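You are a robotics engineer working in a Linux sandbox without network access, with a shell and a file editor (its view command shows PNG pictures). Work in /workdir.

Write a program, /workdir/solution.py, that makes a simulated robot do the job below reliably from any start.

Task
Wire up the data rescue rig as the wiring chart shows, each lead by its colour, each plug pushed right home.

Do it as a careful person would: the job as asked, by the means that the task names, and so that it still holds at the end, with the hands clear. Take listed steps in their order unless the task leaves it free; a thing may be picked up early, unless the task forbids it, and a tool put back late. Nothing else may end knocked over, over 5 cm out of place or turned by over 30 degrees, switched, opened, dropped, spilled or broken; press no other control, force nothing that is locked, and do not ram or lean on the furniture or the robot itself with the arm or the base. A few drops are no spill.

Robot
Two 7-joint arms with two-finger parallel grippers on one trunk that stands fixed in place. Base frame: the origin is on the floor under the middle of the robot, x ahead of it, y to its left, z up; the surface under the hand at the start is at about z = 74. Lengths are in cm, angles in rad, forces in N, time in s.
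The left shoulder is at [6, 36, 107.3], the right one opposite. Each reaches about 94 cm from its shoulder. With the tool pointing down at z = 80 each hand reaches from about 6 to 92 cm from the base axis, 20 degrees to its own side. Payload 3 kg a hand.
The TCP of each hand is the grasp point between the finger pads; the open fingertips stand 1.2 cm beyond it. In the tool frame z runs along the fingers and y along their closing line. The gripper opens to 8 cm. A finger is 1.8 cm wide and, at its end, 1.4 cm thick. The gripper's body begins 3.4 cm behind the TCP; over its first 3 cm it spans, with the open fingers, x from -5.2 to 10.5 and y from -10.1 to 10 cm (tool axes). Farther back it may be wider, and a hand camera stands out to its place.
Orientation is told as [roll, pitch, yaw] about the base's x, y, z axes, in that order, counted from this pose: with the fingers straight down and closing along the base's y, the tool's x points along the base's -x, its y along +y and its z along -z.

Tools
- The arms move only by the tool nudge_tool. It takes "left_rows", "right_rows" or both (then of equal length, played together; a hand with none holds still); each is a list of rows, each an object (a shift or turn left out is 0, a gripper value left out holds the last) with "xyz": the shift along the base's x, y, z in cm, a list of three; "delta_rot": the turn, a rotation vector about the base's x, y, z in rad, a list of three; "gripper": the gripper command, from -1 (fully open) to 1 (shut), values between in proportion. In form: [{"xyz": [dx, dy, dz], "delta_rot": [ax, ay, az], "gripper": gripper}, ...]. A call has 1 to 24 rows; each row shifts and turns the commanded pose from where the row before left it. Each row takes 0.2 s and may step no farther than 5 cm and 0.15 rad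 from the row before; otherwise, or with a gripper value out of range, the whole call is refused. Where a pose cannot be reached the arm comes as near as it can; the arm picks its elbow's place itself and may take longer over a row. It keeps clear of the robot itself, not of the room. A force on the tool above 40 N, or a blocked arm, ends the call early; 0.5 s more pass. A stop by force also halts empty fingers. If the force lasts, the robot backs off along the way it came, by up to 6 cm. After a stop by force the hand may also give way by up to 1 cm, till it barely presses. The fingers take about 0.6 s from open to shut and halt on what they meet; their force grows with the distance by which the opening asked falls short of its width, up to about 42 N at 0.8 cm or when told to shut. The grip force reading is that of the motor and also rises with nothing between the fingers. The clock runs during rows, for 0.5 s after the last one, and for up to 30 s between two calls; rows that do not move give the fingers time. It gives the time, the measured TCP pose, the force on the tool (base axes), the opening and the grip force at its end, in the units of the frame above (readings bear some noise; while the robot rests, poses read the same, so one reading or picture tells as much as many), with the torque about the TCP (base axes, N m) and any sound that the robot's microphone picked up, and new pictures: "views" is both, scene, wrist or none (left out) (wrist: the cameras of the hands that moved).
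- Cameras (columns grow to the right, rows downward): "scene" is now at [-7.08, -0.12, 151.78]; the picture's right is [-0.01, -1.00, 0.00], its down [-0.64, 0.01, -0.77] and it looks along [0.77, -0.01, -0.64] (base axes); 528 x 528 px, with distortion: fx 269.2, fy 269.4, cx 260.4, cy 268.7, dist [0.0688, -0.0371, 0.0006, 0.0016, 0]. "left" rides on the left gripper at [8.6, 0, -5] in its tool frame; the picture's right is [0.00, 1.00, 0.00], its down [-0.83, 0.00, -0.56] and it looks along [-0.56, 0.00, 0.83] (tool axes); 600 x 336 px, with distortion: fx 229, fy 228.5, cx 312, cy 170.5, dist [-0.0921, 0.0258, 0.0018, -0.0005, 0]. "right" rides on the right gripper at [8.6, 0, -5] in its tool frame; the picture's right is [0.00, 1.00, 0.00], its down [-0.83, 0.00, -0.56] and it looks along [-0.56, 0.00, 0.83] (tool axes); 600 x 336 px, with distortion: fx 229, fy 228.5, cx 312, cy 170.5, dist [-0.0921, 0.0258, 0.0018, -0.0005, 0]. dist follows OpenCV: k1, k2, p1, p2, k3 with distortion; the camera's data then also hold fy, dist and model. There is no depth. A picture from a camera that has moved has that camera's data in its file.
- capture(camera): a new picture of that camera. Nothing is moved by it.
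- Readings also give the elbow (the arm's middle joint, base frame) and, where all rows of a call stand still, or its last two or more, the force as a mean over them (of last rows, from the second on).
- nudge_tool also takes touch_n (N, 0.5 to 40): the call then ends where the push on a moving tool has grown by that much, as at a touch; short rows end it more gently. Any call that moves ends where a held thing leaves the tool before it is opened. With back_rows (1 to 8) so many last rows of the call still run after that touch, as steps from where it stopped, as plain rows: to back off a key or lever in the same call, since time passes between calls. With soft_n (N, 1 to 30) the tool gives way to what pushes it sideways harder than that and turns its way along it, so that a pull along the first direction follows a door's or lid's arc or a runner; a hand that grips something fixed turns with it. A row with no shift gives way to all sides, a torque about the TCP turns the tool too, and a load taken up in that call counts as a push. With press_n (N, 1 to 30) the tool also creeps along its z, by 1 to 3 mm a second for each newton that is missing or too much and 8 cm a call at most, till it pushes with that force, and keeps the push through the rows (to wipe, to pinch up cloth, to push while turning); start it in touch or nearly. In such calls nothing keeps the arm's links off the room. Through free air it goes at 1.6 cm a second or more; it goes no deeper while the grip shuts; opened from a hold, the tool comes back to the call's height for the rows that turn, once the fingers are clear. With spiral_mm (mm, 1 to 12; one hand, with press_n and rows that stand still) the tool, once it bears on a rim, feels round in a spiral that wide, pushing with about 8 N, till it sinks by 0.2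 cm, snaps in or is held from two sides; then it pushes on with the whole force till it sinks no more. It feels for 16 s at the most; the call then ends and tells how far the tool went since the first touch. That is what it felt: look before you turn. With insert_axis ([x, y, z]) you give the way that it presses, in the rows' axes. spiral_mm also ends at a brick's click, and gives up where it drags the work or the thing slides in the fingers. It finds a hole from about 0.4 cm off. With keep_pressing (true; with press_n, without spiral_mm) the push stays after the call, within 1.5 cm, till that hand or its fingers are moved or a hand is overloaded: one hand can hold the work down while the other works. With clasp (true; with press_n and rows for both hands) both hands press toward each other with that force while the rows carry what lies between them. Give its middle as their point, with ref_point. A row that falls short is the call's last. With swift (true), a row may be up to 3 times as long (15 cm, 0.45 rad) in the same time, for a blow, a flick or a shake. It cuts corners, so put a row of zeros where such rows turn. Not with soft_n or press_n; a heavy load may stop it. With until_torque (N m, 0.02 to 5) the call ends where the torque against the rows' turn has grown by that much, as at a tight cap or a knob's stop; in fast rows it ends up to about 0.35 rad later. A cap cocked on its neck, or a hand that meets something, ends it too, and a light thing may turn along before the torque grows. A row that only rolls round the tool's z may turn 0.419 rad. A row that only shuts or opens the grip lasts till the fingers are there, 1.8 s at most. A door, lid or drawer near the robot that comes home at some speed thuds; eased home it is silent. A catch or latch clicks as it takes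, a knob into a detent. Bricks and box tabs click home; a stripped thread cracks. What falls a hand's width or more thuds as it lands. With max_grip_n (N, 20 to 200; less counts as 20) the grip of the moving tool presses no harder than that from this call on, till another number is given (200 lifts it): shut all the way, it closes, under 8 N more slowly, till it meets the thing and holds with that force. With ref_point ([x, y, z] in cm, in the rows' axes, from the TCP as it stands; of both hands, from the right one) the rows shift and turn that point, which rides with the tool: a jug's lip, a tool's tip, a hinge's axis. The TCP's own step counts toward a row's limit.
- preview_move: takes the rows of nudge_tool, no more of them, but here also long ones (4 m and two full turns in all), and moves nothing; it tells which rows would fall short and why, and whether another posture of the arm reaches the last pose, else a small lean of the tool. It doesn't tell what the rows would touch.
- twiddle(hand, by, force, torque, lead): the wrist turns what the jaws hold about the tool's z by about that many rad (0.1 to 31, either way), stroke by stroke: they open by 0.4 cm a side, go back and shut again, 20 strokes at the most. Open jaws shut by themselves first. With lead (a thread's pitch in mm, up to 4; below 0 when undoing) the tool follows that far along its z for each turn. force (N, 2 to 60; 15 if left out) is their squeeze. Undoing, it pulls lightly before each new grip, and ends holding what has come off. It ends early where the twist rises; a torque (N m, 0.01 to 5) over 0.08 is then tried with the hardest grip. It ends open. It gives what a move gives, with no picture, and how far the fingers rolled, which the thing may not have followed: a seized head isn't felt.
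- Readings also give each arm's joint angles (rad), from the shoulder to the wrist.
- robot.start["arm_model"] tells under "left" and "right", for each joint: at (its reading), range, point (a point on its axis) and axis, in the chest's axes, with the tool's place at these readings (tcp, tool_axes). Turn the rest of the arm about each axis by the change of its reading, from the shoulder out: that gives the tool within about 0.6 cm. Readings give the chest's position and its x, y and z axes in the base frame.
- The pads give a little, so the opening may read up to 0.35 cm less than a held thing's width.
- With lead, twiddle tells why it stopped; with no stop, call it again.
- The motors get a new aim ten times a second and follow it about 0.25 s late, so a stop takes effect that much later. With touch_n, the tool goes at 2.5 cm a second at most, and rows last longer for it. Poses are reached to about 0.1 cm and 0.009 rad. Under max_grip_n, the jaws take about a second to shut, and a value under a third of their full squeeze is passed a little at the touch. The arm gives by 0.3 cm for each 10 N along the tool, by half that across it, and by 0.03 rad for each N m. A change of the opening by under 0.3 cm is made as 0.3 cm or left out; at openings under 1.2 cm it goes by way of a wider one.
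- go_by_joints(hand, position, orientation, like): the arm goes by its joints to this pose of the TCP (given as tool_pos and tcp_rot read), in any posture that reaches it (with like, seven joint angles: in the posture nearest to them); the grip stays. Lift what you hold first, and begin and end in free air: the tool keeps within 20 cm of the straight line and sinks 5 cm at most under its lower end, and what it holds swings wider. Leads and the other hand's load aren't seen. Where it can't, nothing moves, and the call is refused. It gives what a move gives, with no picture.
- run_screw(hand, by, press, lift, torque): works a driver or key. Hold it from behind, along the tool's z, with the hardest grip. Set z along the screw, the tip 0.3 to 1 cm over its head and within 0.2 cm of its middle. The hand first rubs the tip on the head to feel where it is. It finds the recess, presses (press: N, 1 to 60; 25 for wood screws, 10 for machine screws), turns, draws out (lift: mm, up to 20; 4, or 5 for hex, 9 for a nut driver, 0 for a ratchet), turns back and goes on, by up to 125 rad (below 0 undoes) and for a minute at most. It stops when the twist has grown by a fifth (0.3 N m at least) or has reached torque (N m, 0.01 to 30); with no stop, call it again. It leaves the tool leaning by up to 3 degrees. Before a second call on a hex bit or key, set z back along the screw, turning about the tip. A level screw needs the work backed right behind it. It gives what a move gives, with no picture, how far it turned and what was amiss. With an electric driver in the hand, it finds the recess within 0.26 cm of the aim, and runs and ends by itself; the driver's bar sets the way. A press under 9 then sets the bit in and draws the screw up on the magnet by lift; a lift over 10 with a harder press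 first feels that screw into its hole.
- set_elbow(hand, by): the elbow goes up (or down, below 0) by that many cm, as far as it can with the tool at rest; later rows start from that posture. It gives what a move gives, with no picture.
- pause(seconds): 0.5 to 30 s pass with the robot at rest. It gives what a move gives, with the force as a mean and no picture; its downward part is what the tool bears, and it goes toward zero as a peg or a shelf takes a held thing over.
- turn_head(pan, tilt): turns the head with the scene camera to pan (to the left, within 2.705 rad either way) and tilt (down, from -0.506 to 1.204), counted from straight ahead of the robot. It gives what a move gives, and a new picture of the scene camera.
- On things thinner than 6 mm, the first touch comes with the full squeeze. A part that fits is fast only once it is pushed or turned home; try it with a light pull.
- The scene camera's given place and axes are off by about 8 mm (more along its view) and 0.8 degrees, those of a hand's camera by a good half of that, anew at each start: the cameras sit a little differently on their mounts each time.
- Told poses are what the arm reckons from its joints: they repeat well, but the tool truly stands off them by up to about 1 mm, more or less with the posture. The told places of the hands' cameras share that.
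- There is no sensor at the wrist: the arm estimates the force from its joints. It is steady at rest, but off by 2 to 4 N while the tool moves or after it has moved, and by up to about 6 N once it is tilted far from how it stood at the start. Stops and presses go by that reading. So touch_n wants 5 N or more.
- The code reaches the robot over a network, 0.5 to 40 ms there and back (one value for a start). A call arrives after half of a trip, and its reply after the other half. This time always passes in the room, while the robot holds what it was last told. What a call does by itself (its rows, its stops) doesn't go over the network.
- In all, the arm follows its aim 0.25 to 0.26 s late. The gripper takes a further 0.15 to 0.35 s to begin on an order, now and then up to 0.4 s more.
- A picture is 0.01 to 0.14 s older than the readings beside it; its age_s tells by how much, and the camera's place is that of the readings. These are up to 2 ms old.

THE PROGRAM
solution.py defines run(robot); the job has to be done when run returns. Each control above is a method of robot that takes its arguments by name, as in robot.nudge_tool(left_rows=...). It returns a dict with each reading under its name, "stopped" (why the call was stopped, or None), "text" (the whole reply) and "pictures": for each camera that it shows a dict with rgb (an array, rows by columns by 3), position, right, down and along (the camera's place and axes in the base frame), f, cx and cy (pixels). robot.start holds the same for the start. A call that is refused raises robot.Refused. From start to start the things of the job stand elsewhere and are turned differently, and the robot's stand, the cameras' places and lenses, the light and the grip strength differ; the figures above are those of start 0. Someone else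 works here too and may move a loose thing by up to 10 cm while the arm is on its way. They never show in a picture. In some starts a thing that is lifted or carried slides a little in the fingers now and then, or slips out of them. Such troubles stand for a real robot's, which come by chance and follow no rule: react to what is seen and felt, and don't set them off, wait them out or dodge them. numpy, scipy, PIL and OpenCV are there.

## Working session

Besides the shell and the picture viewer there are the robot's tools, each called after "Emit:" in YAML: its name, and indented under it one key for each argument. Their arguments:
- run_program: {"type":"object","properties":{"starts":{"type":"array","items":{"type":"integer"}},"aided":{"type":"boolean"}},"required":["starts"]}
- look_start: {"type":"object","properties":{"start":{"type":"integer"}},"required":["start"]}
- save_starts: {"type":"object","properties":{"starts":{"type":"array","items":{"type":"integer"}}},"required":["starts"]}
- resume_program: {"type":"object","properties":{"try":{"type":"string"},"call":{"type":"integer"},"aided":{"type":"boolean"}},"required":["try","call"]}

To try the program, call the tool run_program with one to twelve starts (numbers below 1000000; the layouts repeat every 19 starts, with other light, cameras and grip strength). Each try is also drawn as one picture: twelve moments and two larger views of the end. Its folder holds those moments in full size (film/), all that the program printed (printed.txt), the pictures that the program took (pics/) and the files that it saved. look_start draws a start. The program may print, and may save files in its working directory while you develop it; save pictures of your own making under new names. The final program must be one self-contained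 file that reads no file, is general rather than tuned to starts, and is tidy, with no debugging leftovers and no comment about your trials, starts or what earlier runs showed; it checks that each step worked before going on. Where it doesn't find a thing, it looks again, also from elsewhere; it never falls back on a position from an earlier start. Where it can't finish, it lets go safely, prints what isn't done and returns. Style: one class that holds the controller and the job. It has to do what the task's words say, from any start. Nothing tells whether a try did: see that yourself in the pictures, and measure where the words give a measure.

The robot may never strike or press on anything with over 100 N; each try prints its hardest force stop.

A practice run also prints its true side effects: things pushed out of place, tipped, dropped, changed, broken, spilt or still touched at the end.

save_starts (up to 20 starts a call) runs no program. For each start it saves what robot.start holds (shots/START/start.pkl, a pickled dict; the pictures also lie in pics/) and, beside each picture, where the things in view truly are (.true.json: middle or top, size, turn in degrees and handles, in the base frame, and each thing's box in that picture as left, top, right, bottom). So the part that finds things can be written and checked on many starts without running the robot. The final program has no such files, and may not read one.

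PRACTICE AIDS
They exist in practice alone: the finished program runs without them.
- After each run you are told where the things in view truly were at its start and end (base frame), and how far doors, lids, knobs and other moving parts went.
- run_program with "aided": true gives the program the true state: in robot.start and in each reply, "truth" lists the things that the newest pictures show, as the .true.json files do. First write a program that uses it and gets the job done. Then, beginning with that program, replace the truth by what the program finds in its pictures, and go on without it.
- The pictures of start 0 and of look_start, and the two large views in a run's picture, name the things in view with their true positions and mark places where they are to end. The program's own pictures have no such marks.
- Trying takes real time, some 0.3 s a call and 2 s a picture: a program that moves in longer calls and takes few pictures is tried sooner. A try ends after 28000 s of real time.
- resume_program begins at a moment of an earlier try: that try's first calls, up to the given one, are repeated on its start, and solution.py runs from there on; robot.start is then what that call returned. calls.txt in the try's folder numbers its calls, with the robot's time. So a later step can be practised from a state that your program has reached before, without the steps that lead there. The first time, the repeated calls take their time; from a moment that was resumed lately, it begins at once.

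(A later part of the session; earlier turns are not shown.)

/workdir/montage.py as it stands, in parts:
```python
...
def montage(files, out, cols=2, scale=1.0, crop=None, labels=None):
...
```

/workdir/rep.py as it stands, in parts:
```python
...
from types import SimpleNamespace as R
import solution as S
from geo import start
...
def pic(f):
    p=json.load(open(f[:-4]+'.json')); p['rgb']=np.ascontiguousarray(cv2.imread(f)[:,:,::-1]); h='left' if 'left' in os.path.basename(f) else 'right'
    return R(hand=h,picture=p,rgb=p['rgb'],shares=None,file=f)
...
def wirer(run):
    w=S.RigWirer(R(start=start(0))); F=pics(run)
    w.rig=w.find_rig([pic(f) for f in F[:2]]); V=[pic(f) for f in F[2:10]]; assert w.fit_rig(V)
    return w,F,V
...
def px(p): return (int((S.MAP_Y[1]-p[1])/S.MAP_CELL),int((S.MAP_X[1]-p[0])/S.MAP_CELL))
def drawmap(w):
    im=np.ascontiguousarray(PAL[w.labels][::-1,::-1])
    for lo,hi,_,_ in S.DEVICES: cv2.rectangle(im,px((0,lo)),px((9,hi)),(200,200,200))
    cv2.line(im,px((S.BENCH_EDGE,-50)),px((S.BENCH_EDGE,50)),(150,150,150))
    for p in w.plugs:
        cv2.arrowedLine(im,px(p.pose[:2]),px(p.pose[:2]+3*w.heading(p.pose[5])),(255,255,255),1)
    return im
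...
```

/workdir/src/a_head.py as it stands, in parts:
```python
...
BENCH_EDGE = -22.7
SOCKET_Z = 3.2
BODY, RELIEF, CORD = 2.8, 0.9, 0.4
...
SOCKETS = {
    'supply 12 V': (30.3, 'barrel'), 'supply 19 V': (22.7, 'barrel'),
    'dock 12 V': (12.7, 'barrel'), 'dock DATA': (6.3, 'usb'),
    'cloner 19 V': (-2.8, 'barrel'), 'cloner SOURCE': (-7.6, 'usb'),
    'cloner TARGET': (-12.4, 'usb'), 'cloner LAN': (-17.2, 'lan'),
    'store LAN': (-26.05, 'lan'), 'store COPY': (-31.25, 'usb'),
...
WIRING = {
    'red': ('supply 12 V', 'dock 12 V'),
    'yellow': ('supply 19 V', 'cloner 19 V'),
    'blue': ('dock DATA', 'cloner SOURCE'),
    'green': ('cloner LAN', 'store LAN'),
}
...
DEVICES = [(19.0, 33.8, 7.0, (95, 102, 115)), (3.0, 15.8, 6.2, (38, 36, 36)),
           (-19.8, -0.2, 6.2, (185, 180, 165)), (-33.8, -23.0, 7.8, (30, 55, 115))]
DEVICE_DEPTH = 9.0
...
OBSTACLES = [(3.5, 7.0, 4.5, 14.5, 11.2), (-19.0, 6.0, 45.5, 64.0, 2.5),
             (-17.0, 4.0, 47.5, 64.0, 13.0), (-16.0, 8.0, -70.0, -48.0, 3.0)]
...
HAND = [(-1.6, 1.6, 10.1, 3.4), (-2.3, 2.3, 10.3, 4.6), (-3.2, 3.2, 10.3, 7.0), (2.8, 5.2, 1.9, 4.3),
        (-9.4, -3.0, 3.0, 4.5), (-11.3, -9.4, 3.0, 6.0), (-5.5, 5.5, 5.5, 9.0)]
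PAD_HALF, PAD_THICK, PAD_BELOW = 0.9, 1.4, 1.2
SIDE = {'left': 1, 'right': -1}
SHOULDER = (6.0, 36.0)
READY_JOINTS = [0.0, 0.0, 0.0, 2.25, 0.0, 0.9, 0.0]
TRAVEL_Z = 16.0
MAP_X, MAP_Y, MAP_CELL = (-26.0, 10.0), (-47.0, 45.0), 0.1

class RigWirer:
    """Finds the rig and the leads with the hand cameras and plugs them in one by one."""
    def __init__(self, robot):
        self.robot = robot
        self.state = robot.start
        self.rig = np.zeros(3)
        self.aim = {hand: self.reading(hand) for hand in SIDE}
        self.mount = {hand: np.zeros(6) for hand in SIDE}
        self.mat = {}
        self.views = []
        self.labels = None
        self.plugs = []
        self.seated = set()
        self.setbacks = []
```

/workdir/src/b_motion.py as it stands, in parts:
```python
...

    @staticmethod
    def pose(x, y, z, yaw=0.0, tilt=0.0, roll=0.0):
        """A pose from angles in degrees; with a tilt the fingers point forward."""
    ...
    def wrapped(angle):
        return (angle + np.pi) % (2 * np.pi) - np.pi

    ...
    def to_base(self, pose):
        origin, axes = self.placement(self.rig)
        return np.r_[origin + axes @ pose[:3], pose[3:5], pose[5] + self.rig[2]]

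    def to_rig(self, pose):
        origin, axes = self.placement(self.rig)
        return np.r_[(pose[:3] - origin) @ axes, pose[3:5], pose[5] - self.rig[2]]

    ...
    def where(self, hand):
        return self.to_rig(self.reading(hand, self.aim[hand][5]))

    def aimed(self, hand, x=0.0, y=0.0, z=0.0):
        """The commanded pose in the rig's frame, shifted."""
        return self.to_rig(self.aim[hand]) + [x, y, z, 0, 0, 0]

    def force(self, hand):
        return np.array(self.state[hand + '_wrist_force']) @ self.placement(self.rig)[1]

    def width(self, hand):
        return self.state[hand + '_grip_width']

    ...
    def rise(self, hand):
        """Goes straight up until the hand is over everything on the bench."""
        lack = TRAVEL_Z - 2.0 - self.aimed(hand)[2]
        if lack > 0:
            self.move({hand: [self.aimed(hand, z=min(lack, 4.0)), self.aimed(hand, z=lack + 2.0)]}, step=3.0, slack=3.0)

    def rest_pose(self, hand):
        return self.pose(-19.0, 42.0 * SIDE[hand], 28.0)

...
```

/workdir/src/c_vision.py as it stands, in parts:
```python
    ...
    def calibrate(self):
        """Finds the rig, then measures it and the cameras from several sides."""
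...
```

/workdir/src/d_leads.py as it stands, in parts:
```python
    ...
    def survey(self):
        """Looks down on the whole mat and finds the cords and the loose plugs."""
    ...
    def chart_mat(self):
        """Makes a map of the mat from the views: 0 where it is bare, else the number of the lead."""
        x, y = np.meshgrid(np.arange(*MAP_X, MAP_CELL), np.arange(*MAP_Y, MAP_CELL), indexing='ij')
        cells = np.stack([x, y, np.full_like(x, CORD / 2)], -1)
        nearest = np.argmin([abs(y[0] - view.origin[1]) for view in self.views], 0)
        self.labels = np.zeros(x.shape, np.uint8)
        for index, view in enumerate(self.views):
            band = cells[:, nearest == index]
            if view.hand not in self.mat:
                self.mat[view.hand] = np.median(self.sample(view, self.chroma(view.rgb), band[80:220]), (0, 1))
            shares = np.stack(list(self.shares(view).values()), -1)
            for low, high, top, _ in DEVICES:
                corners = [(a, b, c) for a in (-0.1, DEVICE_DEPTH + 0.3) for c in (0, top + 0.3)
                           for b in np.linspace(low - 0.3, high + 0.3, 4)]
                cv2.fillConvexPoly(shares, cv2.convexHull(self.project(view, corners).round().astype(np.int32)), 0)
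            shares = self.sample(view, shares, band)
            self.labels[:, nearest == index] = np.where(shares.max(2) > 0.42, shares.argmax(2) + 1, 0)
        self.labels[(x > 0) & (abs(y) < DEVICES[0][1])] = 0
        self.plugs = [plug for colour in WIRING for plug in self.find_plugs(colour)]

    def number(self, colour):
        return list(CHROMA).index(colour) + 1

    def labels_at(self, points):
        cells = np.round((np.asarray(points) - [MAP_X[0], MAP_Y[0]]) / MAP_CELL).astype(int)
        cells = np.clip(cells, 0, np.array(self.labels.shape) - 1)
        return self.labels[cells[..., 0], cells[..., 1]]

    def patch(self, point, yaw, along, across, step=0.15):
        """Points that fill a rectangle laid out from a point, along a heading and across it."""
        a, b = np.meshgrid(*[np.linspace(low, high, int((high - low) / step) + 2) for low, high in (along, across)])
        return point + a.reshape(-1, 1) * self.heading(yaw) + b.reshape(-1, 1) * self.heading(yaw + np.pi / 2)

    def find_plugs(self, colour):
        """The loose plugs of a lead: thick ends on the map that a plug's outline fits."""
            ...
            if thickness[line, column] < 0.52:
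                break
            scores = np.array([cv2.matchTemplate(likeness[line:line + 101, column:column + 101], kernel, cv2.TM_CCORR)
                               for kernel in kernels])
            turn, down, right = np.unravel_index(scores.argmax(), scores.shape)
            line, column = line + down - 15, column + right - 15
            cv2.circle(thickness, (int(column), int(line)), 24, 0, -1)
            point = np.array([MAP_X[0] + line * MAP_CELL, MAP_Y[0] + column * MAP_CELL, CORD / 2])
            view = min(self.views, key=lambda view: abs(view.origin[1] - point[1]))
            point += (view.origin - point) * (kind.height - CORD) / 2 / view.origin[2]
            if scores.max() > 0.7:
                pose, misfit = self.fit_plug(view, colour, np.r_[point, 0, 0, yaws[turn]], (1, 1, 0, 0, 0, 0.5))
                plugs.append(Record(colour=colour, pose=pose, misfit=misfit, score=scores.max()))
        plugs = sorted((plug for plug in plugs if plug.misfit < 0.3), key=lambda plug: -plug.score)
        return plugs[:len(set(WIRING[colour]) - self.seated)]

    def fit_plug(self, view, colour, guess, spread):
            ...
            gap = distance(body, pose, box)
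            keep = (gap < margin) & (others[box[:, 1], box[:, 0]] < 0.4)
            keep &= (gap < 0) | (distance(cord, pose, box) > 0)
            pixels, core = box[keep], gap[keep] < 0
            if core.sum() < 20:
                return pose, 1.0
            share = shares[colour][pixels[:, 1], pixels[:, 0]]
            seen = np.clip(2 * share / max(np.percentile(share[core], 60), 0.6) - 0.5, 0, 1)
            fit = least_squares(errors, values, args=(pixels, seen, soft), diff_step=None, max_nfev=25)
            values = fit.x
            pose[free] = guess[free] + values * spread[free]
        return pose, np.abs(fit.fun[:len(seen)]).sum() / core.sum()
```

View /workdir/v/a.png

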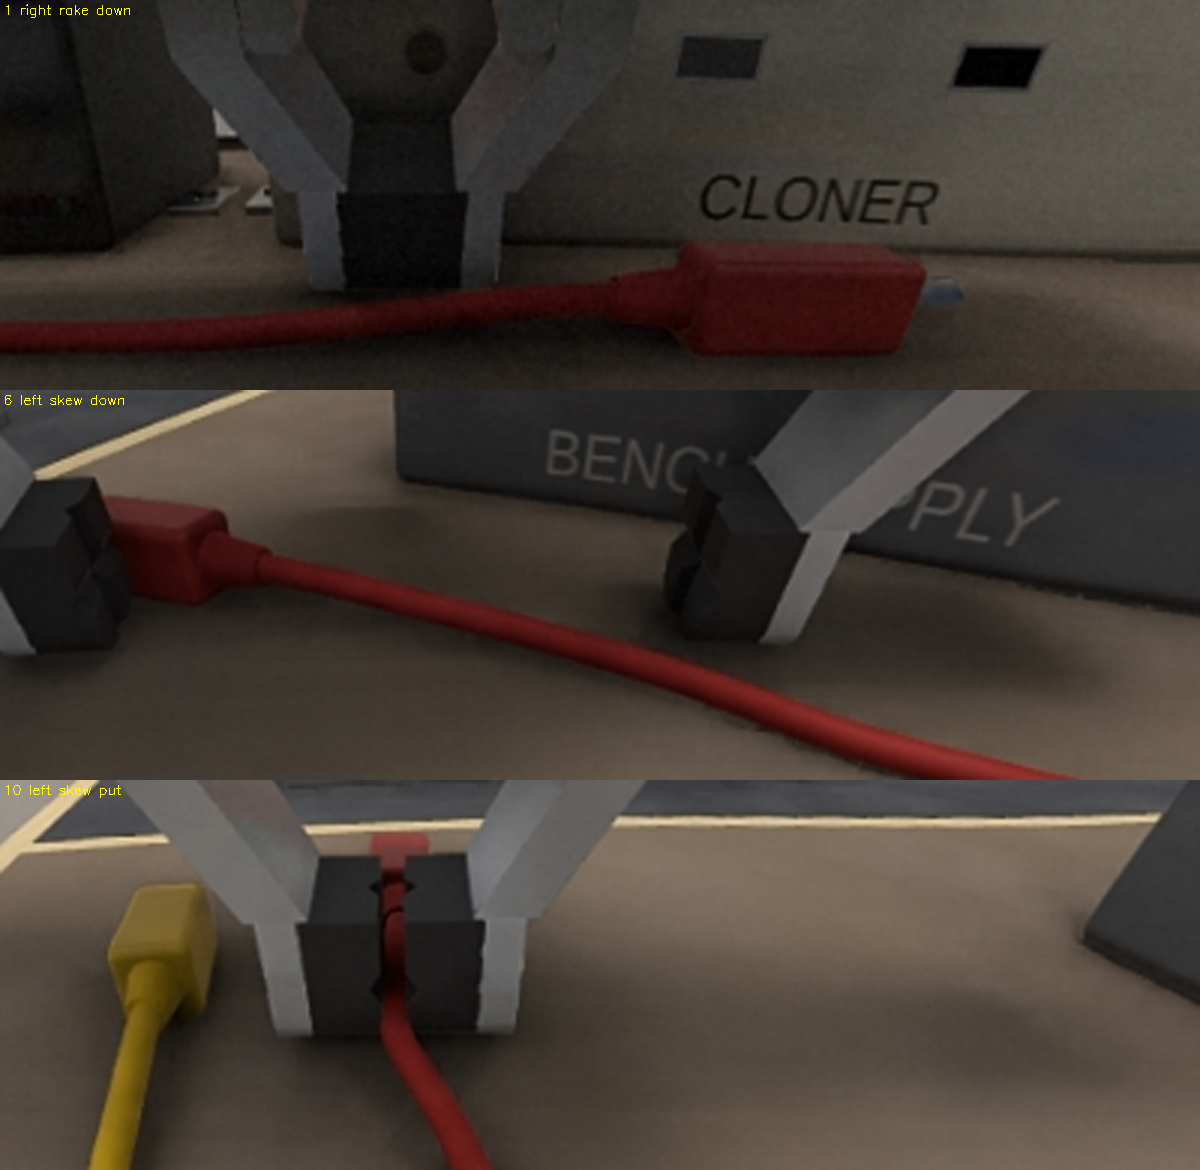

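```bash
cd /workdir/src; python - <<'E'
s=open('a_head.py').read()
s=s.replace("        self.seated = set()\n        self.setbacks = []\n","        self.seated = {}\n        self.setbacks = []\n        self.hull = np.array([(x, y, z) for low, high, half, z in HAND\n                              for x in np.linspace(low, high, int((high - low) / 0.8) + 2)\n                              for y in np.linspace(-half, half, int(half / 0.3) + 2)])\n")
s=s.replace("TRAVEL_Z = 16.0\n","TRAVEL_Z, CARRY_Z = 16.0, 8.5\nGRASP_TILT, GRASP_BACK = 6.0, 0.35\n")
open('a_head.py','w').write(s)
s=open('b_motion.py').read()
s=s.replace('''    @staticmethod
    def heading(yaw):''','''    def compose(self, frame, pose):
        """A pose that is given in the frame of another."""
        axes = self.axes(frame)
        return np.r_[frame[:3] + axes @ pose[:3], Rotation.from_matrix(axes @ self.axes(pose)).as_euler('xyz')]

    def inverse(self, pose):
        axes = self.axes(pose)
        return np.r_[-pose[:3] @ axes, Rotation.from_matrix(axes.T).as_euler('xyz')]

    @staticmethod
    def at_height(pose, z):
        return np.r_[pose[:2], z, pose[3:]]

    @staticmethod
    def heading(yaw):''')
s=s.replace("self.pose(-19.0, 42.0 * SIDE[hand], 28.0)","self.pose(-21.0, 50.0 * SIDE[hand], 28.0)")
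open('b_motion.py','w').write(s)
s=open('d_leads.py').read()
s=s.replace("set(WIRING[colour]) - self.seated)","set(WIRING[colour]) - set(self.seated))")
s=s.replace("plugs.append(Record(colour=colour, pose=pose, misfit=misfit, score=scores.max()))","plugs.append(Record(colour=colour, pose=pose, misfit=misfit, score=scores.max(), cord=None))")
s=s.replace("""        self.plugs = [plug for colour in WIRING for plug in self.find_plugs(colour)]
""","""        self.check_seats()
        self.plugs = [plug for colour in WIRING for plug in self.find_plugs(colour)]
""")
s=s.replace("view = min(self.views, key=lambda view: abs(view.origin[1] - point[1]))","view = self.view_over(point[1])")
s=s.replace('''    def number(self, colour):''','''    def view_over(self, y):
        return min(self.views, key=lambda view: abs(view.origin[1] - y))

    def number(self, colour):''')
s=s.replace(", diff_step=None","")
s+='''    def trace(self, colour, start):
        """The cord from a point on it to its far end, as points 0.5 cm apart."""
        cells = np.argwhere(self.labels == self.number(colour)) * MAP_CELL + [MAP_X[0], MAP_Y[0]]
        if len(cells) < 100:
            return np.zeros((0, 2))
        _, bins, counts = np.unique(np.floor(cells / 0.8) @ [1000, 1], return_inverse=True, return_counts=True)
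        nodes = np.stack([np.bincount(bins, cells[:, k]) / counts for k in (0, 1)], 1)[counts >= 4]
        nodes = np.vstack([np.median(cells, 0) if start is None else start, nodes])
        gaps = np.linalg.norm(nodes[:, None] - nodes, axis=2) + 1e-6
        allowed = gaps < 4.0
        allowed[0, 1 + gaps[0, 1:].argmin()] = True
        cost, before = dijkstra(np.where(allowed, gaps ** 1.3, 0), indices=0, return_predecessors=True)
        order = [np.where(np.isfinite(cost), cost, -1).argmax()]
        while order[-1] != 0:
            order.append(before[order[-1]])
        path = nodes[order[::-1]]
        run = np.r_[0, np.cumsum(np.linalg.norm(np.diff(path, axis=0), axis=1))]
        path = np.stack([np.interp(np.arange(0, run[-1], 0.5), run, path[:, k]) for k in (0, 1)], 1)
        weights = np.exp(-np.sum((path[:, None] - cells) ** 2, 2) / 0.4)
        return (weights @ cells + 0.1 * path) / (weights.sum(1, keepdims=True) + 0.1)

    def cord_of(self, plug):
        if plug.cord is None:
            plug.cord = self.trace(plug.colour, plug.pose[:2] - (BODY / 2 + RELIEF) * self.heading(plug.pose[5]))
        return plug.cord

    def hidden_plug(self, colour):
        """A stand-in for a plug that is not seen: the far end of its cord, if that can be followed."""
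        known = [plug.pose[:2] for plug in self.plugs if plug.colour == colour]
        known += [(-4.5, SOCKETS[socket][0]) for socket in WIRING[colour] if socket in self.seated]
        cord = self.trace(colour, known[0] if known else None)[::-1]
        if len(cord) and not known:
            cord = self.trace(colour, cord[0])
        if len(cord) < 24:
            return None
        way = cord[0] - cord[6]
        pose = np.r_[cord[2], 0.6, 0, 0, np.arctan2(way[1], way[0])]
        return Record(colour=colour, pose=pose, misfit=1.0, cord=cord[6:])

    def home_pose(self, socket):
        return self.pose(-BODY / 2, SOCKETS[socket][0], SOCKET_Z)

    def check_seats(self):
        """Notes for each plug that is in whether it is home still, has crept out or is gone."""
        for socket, seat in list(self.seated.items()):
            home = self.home_pose(socket)
            pose, misfit = self.fit_plug(self.view_over(home[1]), seat.colour, home, (0.5, 0.1, 0, 0, 0, 0.03))
            seat.out = home[0] - pose[0]
            seat.misfit = misfit
            if misfit > 0.5 or seat.out > 1.2:
                del self.seated[socket]
                continue
            if seat.first is None:
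                seat.first = seat.out
            seat.loose = seat.out > 0.35 or seat.out > seat.first + 0.07

'''
open('d_leads.py','w').write(s)
E
cat > e_plan.py <<'E'
    # ---------------------------------------------------------------- what a hand can do where

    def lack(self, pose, opening):
        """How much higher the hand would have to be to clear the fixed things and the plugs that are in."""
        fingers = [(x, side * (opening / 2 + y), z) for x in (-PAD_HALF, PAD_HALF) for side in (-1, 1)
                   for y, z in ((0, -PAD_BELOW), (PAD_THICK, -PAD_BELOW), (1.7, 0.6), (2.7, 2.2))]
        points = pose[:3] + np.vstack([self.hull, fingers]) @ self.axes(pose).T
        boxes = [(0, DEVICE_DEPTH, low, high, top) for low, high, top, _ in DEVICES] + OBSTACLES
        boxes += [(-4.5, 0, SOCKETS[socket][0] - 0.8, SOCKETS[socket][0] + 0.8, 3.8) for socket in self.seated]
        boxes = np.array(boxes) + [-0.35, 0.35, -0.35, 0.35, 0.25]
        x, y = points[:, :1], points[:, 1:2]
        over = (x > boxes[:, 0]) & (x < boxes[:, 1]) & (y > boxes[:, 2]) & (y < boxes[:, 3])
        return np.max((over * boxes[:, 4]).max(1) - points[:, 2])

    def strain(self, hand, pose):
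        """How awkward a pose is for the arm; infinite where it is out of reach."""
        base = self.to_base(pose)
        way = base[:2] - [SHOULDER[0], SHOULDER[1] * SIDE[hand]]
        reach, twist = np.linalg.norm(way), np.degrees(SIDE[hand] * (base[5] - np.arctan2(way[1], way[0])))
        if reach > 78 or not -195 < twist < 135:
            return np.inf
        return max(reach - 66, 0) / 6 + max(twist - 80, 0) / 25 + max(-twist - 130, 0) / 40

    def easiest(self, hand, pose):
        """The pose with its yaw counted the way round that suits the arm, and its strain."""
        options = [pose + [0, 0, 0, 0, 0, turn] for turn in (0, -2 * np.pi, 2 * np.pi)]
        strains = [self.strain(hand, option) for option in options]
        return options[np.argmin(strains)], min(strains)

    def low_pose(self, point, yaw, tilt, gap):
        """The pose with the fingertips that far over the bench."""
        lean = np.radians(tilt)
        return self.pose(*point, gap + PAD_BELOW * np.cos(lean) + PAD_HALF * np.sin(lean), np.degrees(yaw), tilt)

    def plugs_in(self, point, yaw, along, half, but=None):
        """Whether a loose plug reaches into a rectangle."""
        for plug in self.plugs:
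            if plug is not but and np.linalg.norm(plug.pose[:2] - point) < max(np.abs(along)) + half + 3:
                kind = self.kind(plug.colour)
                outline = np.vstack([
                    self.patch(plug.pose[:2], plug.pose[5], (-BODY / 2, BODY / 2 + kind.tip),
                               (-kind.width / 2, kind.width / 2), 0.5),
                    self.patch(plug.pose[:2], plug.pose[5], (-BODY / 2 - RELIEF, 0), (-0.3, 0.3), 0.5)]) - point
                ahead, aside = outline @ self.heading(yaw), outline @ self.heading(yaw + np.pi / 2)
                if np.any((ahead > along[0]) & (ahead < along[1]) & (abs(aside) < half)):
                    return True
        return False

    def arched(self, points, labels):
        """Which of these places show a cord that may stand off the bench on its way to a socket."""
        raised = np.zeros(len(points), bool)
        for socket, seat in self.seated.items():
            near = np.linalg.norm(points - [0, SOCKETS[socket][0]], axis=1) < 12.5
            raised |= near & (labels == self.number(seat.colour))
        return raised

    def setback_cost(self, colour, deed, point):
        """Grows with the earlier failures of such a deed near this place."""
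        return sum(3.0 for entry in self.setbacks
                   if entry[:2] == (colour, deed) and np.linalg.norm(entry[2] - point) < 2.0)

    def grasp_pose(self, pose, gap):
        return self.low_pose(pose[:2] - GRASP_BACK * self.heading(pose[5]), pose[5], GRASP_TILT, gap)

    def hands_for(self, colour, pose, socket):
        """The hands that can take a plug that lies so and bring it to the socket, the best first."""
        grasp = self.grasp_pose(pose, 0.15)
        if pose[0] < BENCH_EDGE + 0.8 or self.lack(grasp, self.kind(colour).width + 1.0) > 0:
            return []
        costs = [(self.easiest(hand, grasp)[1] + self.strain(hand, self.home_pose(socket)), hand) for hand in SIDE]
        return sorted(entry for entry in costs if np.isfinite(entry[0]))

    def plan_grasp(self, plug, socket):
        """How to take a plug by its body, or None if that cannot be done where it lies."""
        half, point, yaw = self.kind(plug.colour).width / 2, plug.pose[:2], plug.pose[5]
        hands = self.hands_for(plug.colour, plug.pose, socket)
        if plug.misfit > 0.25 or not hands or self.plugs_in(point, yaw, (-1.5, 0.8), half + 2.15, plug):
            return None
        body = self.labels_at(self.patch(point, yaw, (-1.6, 1.2), (0.2 - half, half - 0.2)))
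        if np.mean((body > 0) & (body != self.number(plug.colour))) > 0.04:
            return None
        sides = np.vstack([self.patch(point, yaw, (-1.5, 0.8), span)
                           for span in ((half, half + 2.2), (-half - 2.2, -half))])
        labels = self.labels_at(sides)
        clear = abs((sides - point) @ self.heading(yaw + np.pi / 2)) > half + 0.7
        cords = (labels > 0) & (clear | (labels != self.number(plug.colour)))
        cost = 0.5 * cords.any() + 3.0 * (cords & self.arched(sides, labels)).any()
        cost += hands[0][0] + self.setback_cost(plug.colour, 'grasp', point)
        return Record(deed='grasp', plug=plug, socket=socket, point=point, cost=cost,
                      hands=[hand for _, hand in hands], gap=0.42 if cords.any() else 0.15)

    def landings(self, plug, socket):
        """Places to lay a plug down where it can be taken, as (cost, pose), the best first."""
        cord, half = self.cord_of(plug), self.kind(plug.colour).width / 2
        anchors = [np.array([0, SOCKETS[name][0]]) for name in WIRING[plug.colour] if name in self.seated]
        places = []
        for x in np.arange(-19.0, -12.0, 1.1):
            for y in plug.pose[1] + np.arange(-12.0, 6.1, 1.0) * np.sign(plug.pose[1] - cord[-1][1] + 1e-6):
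                point = np.array([x, y])
                way = point - cord[min(44, len(cord) - 1)]
                yaw = np.clip(np.arctan2(way[1], way[0]), -1.6, 1.6)
                pose = np.r_[point, 0.6, 0, 0, yaw]
                stretch = [np.linalg.norm(point - a) - max(np.linalg.norm(plug.pose[:2] - a), 32) for a in anchors]
                if abs(y) > 39 or max(stretch, default=0) > 0 or np.linalg.norm(point - plug.pose[:2]) < 3:
                    continue
                hands = self.hands_for(plug.colour, pose, socket)
                if not hands or self.plugs_in(point, yaw, (-3.5, 3.0), half + 2.6, plug):
                    continue
                around = self.patch(point, yaw, (-3.5, 3.0), (-half - 2.6, half + 2.6), 0.3)
                labels = self.labels_at(around)
                other = (labels > 0) & (labels != self.number(plug.colour))
                aside = abs((around - point) @ self.heading(yaw + np.pi / 2))
                cost = 1.5 * (other & (aside < half + 0.3)).any() + 0.7 * (other & (aside < half + 1.0)).any()
                cost += 0.4 * other.any() + 3.0 * self.arched(around, labels).any() + 0.5 * hands[0][0]
                cost += 0.1 * np.linalg.norm(point - plug.pose[:2]) + 0.02 * abs(y - SOCKETS[socket][0])
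                cost += 0.3 * max(x + 13.5, 0) + 0.3 * max(-17.0 - x, 0)
                places.append((cost, pose))
        return sorted(places, key=lambda place: place[0])

    def pinches(self, plug):
        """Ways to pinch the cord behind a plug, askew if need be, the best first."""
        cord, own, found = self.cord_of(plug), self.number(plug.colour), []
        for index in range(3, min(len(cord) - 8, 50), 2):
            point, way = cord[index], cord[index - 2] - cord[index + 2]
            if point[0] < BENCH_EDGE + 0.6 or self.labels_at(point) != own:
                continue
            for skew in np.radians([0, 25, -25, 45, -45, 58, -58, 68, -68]):
                yaw = np.arctan2(way[1], way[0]) + skew
                opening = min(max(2 * (0.55 + PAD_HALF * abs(np.sin(skew))) / np.cos(skew), 1.5), 8.0)
                span = opening / 2 + PAD_THICK + 0.2
                ground = self.patch(point, yaw, (-1.1, 1.1), (-span, span))
                labels = self.labels_at(ground)
                tips = abs((ground - point) @ self.heading(yaw + np.pi / 2)) > opening / 2 + 0.1
                if (labels[tips] == own).sum() > 2 or self.plugs_in(point, yaw, (-1.1, 1.1), span):
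                    continue
                cost = 0.125 * index + 1.2 * skew ** 2 + self.setback_cost(plug.colour, 'carry', point)
                cost += 6.0 * ((labels > 0) & (labels != own)).any() + 3.0 * self.arched(ground, labels).any()
                for back in (0, np.pi):
                    poses = (self.low_pose(point, self.wrapped(yaw + back), tilt, 0.05) for tilt in (4, 10))
                    pose = next((pose for pose in poses if self.lack(pose, opening) <= 0), None)
                    for hand in SIDE if pose is not None else ():
                        turned, strain = self.easiest(hand, pose)
                        found.append(Record(hand=hand, pose=turned, opening=opening, back=back,
                                            length=0.5 * index + BODY / 2 + RELIEF,
                                            cost=cost + 0.5 * strain + 0.3 * bool(back)))
        return sorted((pinch for pinch in found if np.isfinite(pinch.cost)), key=lambda pinch: pinch.cost)

    def plan_carry(self, plug, socket):
        """How to take a plug's cord and lay the plug down in a better place, or None."""
        pinches = self.pinches(plug)[:25]
        plans = []
        for cost, place in self.landings(plug, socket)[:12] if pinches else ():
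            for pinch in pinches:
                point = place[:2] - pinch.length * self.heading(place[5])
                turn = self.wrapped(place[5] + pinch.back - pinch.pose[5])
                goal = self.low_pose(point, pinch.pose[5] + turn, 4, 0.35)
                total = pinch.cost + cost + 0.5 * self.strain(pinch.hand, goal) + 0.4 * abs(turn)
                if np.isfinite(total) and not self.plugs_in(point, goal[5], (-1.2, 1.2), 2.6, plug):
                    plans.append((total, pinch, goal))
        for total, pinch, goal in sorted(plans, key=lambda plan: plan[0]):
            lift = max(0.8 * pinch.length, 4.0) if plug.pose[0] < BENCH_EDGE + 1.5 else 2.0
            start = pinch.pose + [0, 0, lift, 0, 0, 0]
            middle = np.r_[min(start[0], goal[0]), (start[1] + goal[1]) / 2, start[2:]]
            path = [start, middle if start[0] > goal[0] else start, self.at_height(goal, start[2]), goal]
            if all(self.lack(a + (b - a) * k, 2.0) <= 0 for a, b in zip(path, path[1:]) for k in (0.25, 0.5, 0.75, 1)):
                return Record(deed='carry', plug=plug, point=pinch.pose[:2], hand=pinch.hand, pose=pinch.pose,
                              opening=pinch.opening, path=path, cost=3.0 + total)
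        return None

    def plan_rake(self, plug):
        """How to draw a cord away from the devices with the shut fingers, or None."""
        cord, best = self.cord_of(plug), None
        for index in range(3, min(len(cord) - 6, 70), 2):
            point, way = cord[index], cord[index - 2] - cord[index + 2]
            if point[0] < -11.0 or abs(way[0]) > abs(way[1]):
                continue
            edges = (point + [shift, 0] for shift in np.arange(0.4, 3.5, 0.15))
            edge = next((e for e in edges if not self.labels_at(self.patch(e, 0, (-0.2, 0.7), (-1.6, 1.6))).any()), None)
            if edge is None or self.plugs_in(edge, 0, (-0.3, 1.9), 1.7):
                continue
            poses = (self.raking_pose(edge, tilt) for tilt in (10, 16, 22, 26))
            pose = next((pose for pose in poses if self.lack(pose, 0.0) <= 0), None)
            if pose is None:
                continue
            end = np.array([-13.2, edge[1]])
            lane = self.patch(edge, 0, (end[0] - edge[0] - 0.5, 0), (-1.7, 1.7), 0.25)
            labels = self.labels_at(lane)
            cost = 4.5 + 0.15 * index + 1.0 * len(set(labels) - {0, self.number(plug.colour)})
            cost += 4.0 * self.arched(lane, labels).any() + self.setback_cost(plug.colour, 'rake', point)
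            cost += 2.0 * self.plugs_in(edge, 0, (end[0] - edge[0] - 2.0, 0), 2.0, plug)
            cost += 2.0 * self.plugs_in(np.array([-12.0, plug.pose[1]]), 0, (-3.0, 9.0), 2.0, plug)
            strain, hand = min((self.strain(hand, pose) + 0.01 * abs(edge[1] - 25 * side), hand)
                               for hand, side in SIDE.items())
            if np.isfinite(strain) and (best is None or cost + strain < best.cost):
                best = Record(deed='rake', plug=plug, point=point, hand=hand, pose=pose,
                              end=self.raking_pose(end, 10), cost=cost + strain)
        return best

    def raking_pose(self, edge, tilt):
        """The pose that puts the near edge of the fingertips on this place of the bench."""
        lean = np.radians(tilt)
        return self.low_pose(edge + [PAD_HALF * np.cos(lean) - PAD_BELOW * np.sin(lean), 0], 0.0, tilt, 0.03)

    # ---------------------------------------------------------------- what to do next

    def errands(self):
        """Each loose plug with its socket; the left plug of a lead goes to the left socket."""
        pairs = []
        for colour, sockets in WIRING.items():
            empty = sorted((socket for socket in sockets if socket not in self.seated), key=lambda name: SOCKETS[name][0])
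            plugs = [plug for plug in self.plugs if plug.colour == colour]
            hidden = self.hidden_plug(colour) if len(plugs) < len(empty) else None
            pairs += zip(sorted(plugs + [hidden] * (hidden is not None), key=lambda plug: plug.pose[1]), empty)
        return pairs

    def hindrance(self, plug, socket, errands):
        """How much it would hinder the rest of the job to put this plug in now."""
        y, cost = SOCKETS[socket][0], 0.0
        for other, goal in errands:
            if other is not plug and other.pose[0] > -17.5:
                beyond = (other.pose[1] - y) * np.sign(np.sin(other.pose[5]))
                if abs(beyond) < 3.5:
                    cost += 2.5
                elif beyond > 0 and (SOCKETS[goal][0] - y) * (other.pose[1] - y) < 0:
                    cost += 1.0 + 0.08 * beyond
        if not any(name in self.seated for name in WIRING[plug.colour]):
            cost += 0.15 * max((plug.pose[1] - y) * np.sin(plug.pose[5]), 0)
        return cost + 1.5 * sum(entry[0] == plug.colour for entry in self.setbacks[-3:])

    def choose(self):
        """The next deed: put a plug in, or bring it to where it can be taken."""
        errands, best = self.errands(), None
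        ranked = [(self.hindrance(plug, socket, errands), plug, socket) for plug, socket in errands]
        for hindrance, plug, socket in sorted(ranked, key=lambda entry: entry[0]):
            if best is not None and best[0] <= hindrance:
                break
            plans = [self.plan_grasp(plug, socket)]
            if (plans[0] is None or plans[0].cost > 5.0) and len(self.cord_of(plug)) > 12:
                plans += [self.plan_carry(plug, socket), self.plan_rake(plug) if plug.pose[0] > -11.5 else None]
            plan = min((plan for plan in plans if plan is not None), key=lambda plan: plan.cost, default=None)
            if plan is not None and (best is None or hindrance + 0.3 * plan.cost < best[0]):
                best = hindrance + 0.3 * plan.cost, plan
        return best and best[1]

E
cat > f_deeds.py <<'E'
    # ---------------------------------------------------------------- deeds

    def approach(self, hand, pose, opening, settle=0):
        """Sends the other hand out of the way and brings this one over a place and down to the pose."""
        other = next(name for name in SIDE if name != hand)
        self.move({other: [self.rest_pose(other)]}, slack=5.0)
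        self.move({hand: [self.at_height(pose, max(TRAVEL_Z, pose[2])), pose]}, opening=opening, settle=settle)

    def lower(self, hand, pose):
        """Sets the open fingers down, and stops if they meet something."""
        self.move({hand: [pose + [0, 0, 2.5, 0, 0, 0]]}, step=3.0)
        self.move({hand: [pose + [0, 0, 0.9, 0, 0, 0], pose]}, step=0.45, settle=1, slack=0.35, touch_n=12.0)

    def rake(self, plan):
        hand, above = plan.hand, plan.pose + [-0.4, 0, 1.2, 0, 0, 0]
        self.approach(hand, self.at_height(above, 10.0), 0.0)
        self.move({hand: [above + [0, 0, 1.5, 0, 0, 0]]}, step=3.0)
        self.move({hand: [above, plan.pose]}, step=0.45, settle=1, slack=0.3, touch_n=12.0)
        self.move({hand: [plan.end]}, step=1.0, touch_n=15.0)
        self.move({hand: [plan.end + [0.6, 0, 0.1, 0, 0, 0], plan.end + [0.6, 0, 3.0, 0, 0, 0]]}, step=1.5)

    def carry(self, plan):
        hand = plan.hand
        self.approach(hand, self.at_height(plan.pose, 10.0), plan.opening)
        self.lower(hand, plan.pose)
        self.grip(hand, 0.0)
        if not 0.5 * CORD < self.width(hand) < 2.2 * CORD:
            self.grip(hand, plan.opening)
            raise RuntimeError(f'the {plan.plug.colour} cord is not in the fingers')
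        self.move({hand: plan.path}, step=1.5, touch_n=12.0)
        self.grip(hand, 2.0)

    def take(self, plan):
        """Takes a plug by its body; gives the hand and the plug's pose in that hand's frame."""
        plug, kind = plan.plug, self.kind(plan.plug.colour)
        opening = kind.width + 1.0
        for hand in plan.hands:
            grasp = self.easiest(hand, self.grasp_pose(plug.pose, plan.gap))[0]
            hover = self.pose(*(plug.pose[:2] + 3.5 * self.heading(grasp[5])), 9.0, np.degrees(grasp[5]), -10)
            hover[2] += max(self.lack(hover, opening) + 1.0, 0)
            break
        self.approach(hand, hover, opening, settle=2)
        pose, misfit = self.fit_plug(self.look(hand), plug.colour, plug.pose, (0.5, 0.5, 0, 0, 0, 0.3))
        if misfit > 0.25 or np.linalg.norm(pose[:2] - plug.pose[:2]) > 0.8:
            raise RuntimeError(f'the {plug.colour} plug is no longer where it was')
        pose[5] = grasp[5] + self.wrapped(pose[5] - grasp[5])
        grasp = self.grasp_pose(pose, plan.gap)
        self.move({hand: [self.at_height(grasp, hover[2])]}, step=3.0)
        self.lower(hand, grasp)
        self.grip(hand, 0.0)
        if not -0.25 < self.width(hand) - kind.width < 0.12:
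            self.grip(hand, opening)
            raise RuntimeError(f'the {plug.colour} plug is not squarely in the fingers')
        now = self.where(hand)
        along = (pose[:2] - now[:2]) @ self.heading(now[5])
        lying = np.r_[now[:2] + along * self.heading(now[5]), kind.height / 2, 0, 0, now[5]]
        return hand, self.compose(self.inverse(now), lying)

    def holding_at(self, held, colour, tip):
        """The hand's pose that holds the plug square to the devices with its tip at this point."""
        middle = np.asarray(tip) - [BODY / 2 + self.kind(colour).tip, 0, 0]
        return self.compose(self.pose(*middle), self.inverse(held))

    def push(self, hand, start, travel):
        """Pushes the held plug on from the pose where its tip is at the face; True once it is home."""
        idle, snapped, command = self.force(hand)[0], False, 0.25
        while True:
            command += 0.25
            self.move({hand: [start + [command, 0, 0, 0, 0, 0]]}, step=0.25, settle=1, slack=2.0)
            snapped = snapped or 'snap' in str(self.state.get('heard'))
            depth, load = self.where(hand)[0] - start[0], idle - self.force(hand)[0]
            if load > (21.0 if depth < 0.25 or snapped else 28.0) or command > travel + 1.6:
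                break
        self.move({hand: [start + [depth + 0.05, 0, 0, 0, 0, 0]]}, step=0.5, settle=1)
        return load > 15.0 and depth > travel - (0.45 if snapped else 0.3)

    def plug_in(self, plan):
        colour, kind, socket = plan.plug.colour, self.kind(plan.plug.colour), plan.socket
        hand, held = self.take(plan)
        mouth = np.array([0.0, SOCKETS[socket][0], SOCKET_Z])
        ready = self.holding_at(held, colour, mouth - [4.0, 0, 0])
        self.move({hand: [self.at_height(self.aimed(hand), CARRY_Z), self.at_height(ready, CARRY_Z), ready]},
                  step=2.0, settle=2, touch_n=14.0)
        for aside, up in ((0, 0), (0, 0.25), (0, -0.25), (0.22, 0), (-0.22, 0), (0, 0.5), (0, -0.5)):
            view, now = self.look(hand), self.where(hand)
            pose, misfit = self.fit_plug(view, colour, self.compose(now, held), (0.12, 0.1, 0.15, 0, 0.1, 0))
            if misfit > 0.3 or self.width(hand) < kind.width - 0.3:
                raise RuntimeError(f'the {colour} plug has slipped')
            held = self.compose(self.inverse(now), pose)
            seen = self.find_socket(view, socket, 0.35)
            start = self.holding_at(held, colour, (mouth if seen is None else seen) + [0, aside, up])
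            before = start - [0.7, 0, 0, 0, 0, 0]
            if not -2.0 < -np.degrees(start[4]) < 20.0:
                raise RuntimeError(f'the {colour} plug has turned in the fingers')
            self.move({hand: [before]}, step=1.5, settle=2)
            start[1:3] += (before - self.where(hand))[1:3]
            if self.push(hand, start, kind.tip):
                self.grip(hand, kind.width + 1.0)
                self.seated[socket] = Record(colour=colour, first=None, loose=False)
                return
            self.move({hand: [before, self.holding_at(held, colour, mouth - [4.0, 0, 0])]}, step=1.5, settle=2)
        raise RuntimeError(f'the {colour} plug does not go into {socket}')

    def push_again(self, socket):
        """Takes hold of a plug that has crept out and pushes it home."""
        seat, home = self.seated[socket], self.home_pose(socket)
        kind = self.kind(seat.colour)
        grasp = self.grasp_pose(home - [seat.out, 0, 0, 0, 0, 0], SOCKET_Z - kind.height / 2 + 0.1)
        hand = min(SIDE, key=lambda hand: self.strain(hand, grasp) + 0.01 * abs(home[1] - 25 * SIDE[hand]))
        self.approach(hand, self.at_height(grasp, 10.0), kind.width + 1.0)
        self.lower(hand, grasp)
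        self.grip(hand, 0.0)
        if abs(self.width(hand) - kind.width) < 0.3:
            self.push(hand, grasp - [0.25, 0, 0, 0, 0, 0], seat.out + 0.25)
        self.grip(hand, kind.width + 1.0)
        seat.first = None

    def let_go(self, hand):
        """Lays down on the mat whatever the hand still holds."""
        if self.state[hand + '_grasp_force'] < 10.0 or not 0.15 < self.width(hand) < 2.5:
            return
        now = self.aimed(hand)
        place = self.low_pose((min(now[0], -13.5), now[1]), now[5], GRASP_TILT, 0.5)
        try:
            self.move({hand: [self.at_height(place, now[2] + 1.0), place]}, step=1.5, touch_n=10.0)
        except RuntimeError as trouble:
            print('Laying down:', trouble)
        self.grip(hand, self.width(hand) + 1.2)

    def withdraw(self):
        """Brings both hands up, and into the ready posture if they have strayed from it."""
        for hand in SIDE:
            self.rise(hand)
        for hand in SIDE:
            joints = np.abs(self.state[hand + '_joint angles'])
            if joints[0] > 1.4 or joints[2] > 0.9 or joints[4] > 1.0:
                self.straighten(hand)

    # ---------------------------------------------------------------- the job

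    def step(self):
        """Looks, and does one deed; False once there is nothing left that can be done."""
        self.withdraw()
        self.survey()
        plan = self.choose()
        if plan is None:
            loose = [socket for socket, seat in self.seated.items() if seat.loose]
            if loose:
                self.push_again(loose[0])
            return bool(loose)
        try:
            {'grasp': self.plug_in, 'carry': self.carry, 'rake': self.rake}[plan.deed](plan)
        except RuntimeError:
            self.setbacks.append((plan.plug.colour, plan.deed, plan.point))
            raise
        return True

    def work(self):
        if not self.calibrate():
            print('Not done: the rig was not found.')
            return
        for _ in range(45):
            try:
                if not self.step():
                    break
            except (RuntimeError, self.robot.Refused) as trouble:
                print('Trying again:', trouble)
                for hand in SIDE:
                    self.let_go(hand)
        self.withdraw()
        self.move({hand: [self.rest_pose(hand)] for hand in SIDE}, opening=8.0, slack=10.0)
        missing = [f'{colour} into {socket}' for colour, sockets in WIRING.items() for socket in sockets
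                   if socket not in self.seated or self.seated[socket].loose]
        print('Not done: ' + ', '.join(missing) if missing else 'All eight plugs are home.')


def run(robot):
    RigWirer(robot).work()
E
cat > dev.py <<'E'


# ---- development only
import time as _t, pickle as _p, traceback as _tb
_log=open('log.txt','w')
def L(*a): print(*a,file=_log,flush=True)
np.set_printoptions(precision=2,suppress=True,linewidth=200)
def D(p): return np.r_[p[:3],np.degrees(p[3:])].round(2)
class Dev(RigWirer):
    n=0; cyc=0
    def look(s,hand):
        r=s.robot.capture(camera=hand); pic=r['pictures'][hand]; s.truth=r.get('truth',[])
        v=s.place(Record(hand=hand,picture=pic,rgb=pic['rgb'],shares=None,n=s.n),s.rig,s.mount[hand]); s.n+=1
        return v
    def fit_plug(s,view,colour,guess,spread):
        r=super().fit_plug(view,colour,guess,spread)
        if view not in s.views:
            L('   fit pic',view.n,colour,'guess',D(guess),'->',D(r[0]),round(r[1],2))
            for t in s.truth:
                if t['name']==colour+' plug':
                    q=s.to_rig(np.r_[t['centre'],0,np.radians(t['tilt']-90),np.radians(t['yaw']+90)])
                    if np.linalg.norm(q[:3]-guess[:3])<4: L('      true',D(q),t['foot_top_z'])
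            s.fits.append((view.n,colour,guess,r[0],r[1],spread))
        return r
    def find_socket(s,view,name,radius):
        r=super().find_socket(view,name,radius)
        if s.views: L('   socket',name,None if r is None else r-(0,SOCKETS[name][0],SOCKET_Z))
        return r
    def move(s,paths,**k):
        try: super().move(paths,**k)
        finally:
            for h in paths:
                if len(paths)==1: L('     %.1f'%s.state['time'],h,D(s.where(h)),'lag',(s.aimed(h)-s.where(h))[:3],'F',s.force(h).round(0),s.width(h),np.array(s.state[h+'_joint angles']).round(1),s.state.get('heard') or '',s.state['stopped'] or '')
    def grip(s,h,o,**k):
        super().grip(h,o,**k); L('     grip',h,s.width(h),s.state[h+'_grasp_force'],s.state.get('heard') or '',s.state['stopped'] or '')
    def straighten(s,h): L('   straighten',h); super().straighten(h)
    def push(s,*a):
        r=super().push(*a); L('   push',r); s.story.append('.' if r else 'x'); return r
    def push_again(s,k): L('   again',k); s.story.append(' again'); return super().push_again(k)
    def choose(s):
        t=_t.process_time(); p=super().choose()
        L('CYCLE',s.cyc,'t',s.state['time'],'pic',s.views[0].n,'cpu %.1f'%(_t.process_time()-t),'seats',{k:(round(float(v.out),2),round(float(v.misfit),2),bool(v.loose)) for k,v in s.seated.items()})
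        L('  plugs',[(q.colour[0],*D(q.pose)[[0,1,5]].round(1).tolist(),round(float(q.misfit),2)) for q in s.plugs])
        if p:
            L('  PLAN',p.deed,p.plug.colour,D(p.plug.pose),'cost %.1f'%p.cost,{k:(D(v) if k in('pose','end') else D(v[-1]) if k=='path' else v) for k,v in vars(p).items() if k not in('plug','deed','cost','point')})
            s.story.append(' %d:%s-%s'%(s.cyc,p.deed[0],p.plug.colour[0]))
        s.cycles.append(dict(pic=s.views[0].n,labels=cv2.imencode('.png',s.labels)[1],plugs=s.plugs,plan=p,seated={k:Record(**vars(v)) for k,v in s.seated.items()},setbacks=list(s.setbacks))); s.cyc+=1
        s.dump()
        return p
    def step(s):
        try: return super().step()
        except (RuntimeError,s.robot.Refused) as e: L('  TROUBLE',e); s.story.append('!'); raise
    def dump(s): _p.dump(dict(rig=s.rig,mount=s.mount,mat=s.mat,cycles=s.cycles,fits=s.fits),open('dev.pkl','wb'))
def run(robot):
    w=Dev(robot); w.fits=[]; w.cycles=[]; w.story=[]; w.truth=[]
    try: w.work()
    finally: w.dump(); print(''.join(w.story))
E
cat > ../mk.sh <<'E'
cd /workdir/src; cat a_head.py b_motion.py c_vision.py d_leads.py e_plan.py f_deeds.py > ../final.py
if [ "$1" = final ]; then cp ../final.py ../solution.py; else cat ../final.py dev.py > ../solution.py; fi
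E
cd ..; bash mk.sh; sed -i 's/^import solution as S/import final as S/' rep.py
cat >> rep.py <<'E'
def drawplan(w,im,p):
    if p is None: return im
    def hand(pose,o,c):
        for sd in(-1,1):
            q=[pose[:2]+a*w.heading(pose[5])+sd*b*w.heading(pose[5]+np.pi/2) for a,b in((-.9,o/2),(.9,o/2),(.9,o/2+1.4),(-.9,o/2+1.4))]
            cv2.polylines(im,[np.array([px(k) for k in q])],True,c,1)
    if p.deed=='grasp': hand(w.grasp_pose(p.plug.pose,0),w.kind(p.plug.colour).width+1,(255,255,255)); cv2.line(im,px(p.point),px((0,S.SOCKETS[p.socket][0])),(160,160,160))
    if p.deed=='carry': hand(p.pose,p.opening,(255,255,255)); hand(p.path[-1],0.4,(255,0,255))
    if p.deed=='rake': hand(p.pose,0,(255,255,255)); hand(p.end,0,(255,0,255))
    return im
E
cat > t7.py <<'E'
from rep import *
import time
ims=[]
for s in (0,9,13,16):
    w,F,V=wirer(f'008_start{s}'); w.views=[view(w,f) for f in F[10:14]]; t=time.time(); w.chart_mat(); t1=time.time(); p=w.choose(); print(s,t1-t,time.time()-t1,p.deed,p.plug.colour)
    im=drawmap(w); E=w.errands()
    for plug,sock in E:
        P=[w.plan_grasp(plug,sock)]
        if P[0] is None: P+=[w.plan_carry(plug,sock),w.plan_rake(plug)]
        print('  ',plug.colour,sock,round(w.hindrance(plug,sock,E),1),[q and round(float(q.cost),1) for q in P])
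        q=min((q for q in P if q),key=lambda q:q.cost,default=None); drawplan(w,im,q)
    ims.append(im)
montage(ims,'v/a.png',2,1,None,[0,9,13,16])
E
python t7.py
```

```text
0 1.0162346363067627 0.0013954639434814453 grasp yellow
   red dock 12 V 4.5 [None, 10.6, 7.2]
   red supply 12 V 3.4 [None, 6.3, 5.0]
   yellow cloner 19 V 5.2 [0.7]
   yellow supply 19 V 1.6 [0.7]
   blue cloner SOURCE 9.0 [None, 6.6, 7.0]
   blue dock DATA 6.4 [None, 5.5, 5.1]
   green store LAN 4.4 [0.2]
   green cloner LAN 7.5 [None, 9.7, 6.2]
9 1.1426496505737305 0.0011930465698242188 grasp yellow
   red dock 12 V 5.2 [0.5]
   red supply 12 V 3.5 [None, 6.4, 5.0]
   yellow cloner 19 V 7.1 [1.1]
   yellow supply 19 V 1.6 [1.0]
   blue cloner SOURCE 7.9 [1.0]
   blue dock DATA 4.2 [None, 5.4, None]
   green store LAN 2.8 [None, 7.4, 5.0]
   green cloner LAN 6.5 [None, 13.7, 5.1]
13 1.319593906402588 0.8918778896331787 rake red
   red dock 12 V 5.3 [2.0]
   red supply 12 V 1.6 [None, 6.6, 5.0]
   yellow cloner 19 V 6.0 [None, None, 7.1]
   yellow supply 19 V 2.3 [None, None, 9.0]
   blue cloner SOURCE 10.2 [0.1]
   blue dock DATA 4.7 [1.0]
   green store LAN 1.8 [None, 7.5, 6.0]
   green cloner LAN 7.9 [None, 7.1, 6.1]
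16 1.0221493244171143 0.33895397186279297 rake green
   red dock 12 V 6.9 [0.5]
   red supply 12 V 3.6 [0.1]
   yellow cloner 19 V 6.9 [0.0]
   yellow supply 19 V 3.9 [None, 5.8, 5.0]
   blue cloner SOURCE 9.1 [None, None, 7.6]
   blue dock DATA 5.7 [None, None, 6.0]
   green store LAN 0.7 [None, 5.2, 5.0]
   green cloner LAN 8.1 [None, 11.6, 9.0]
```

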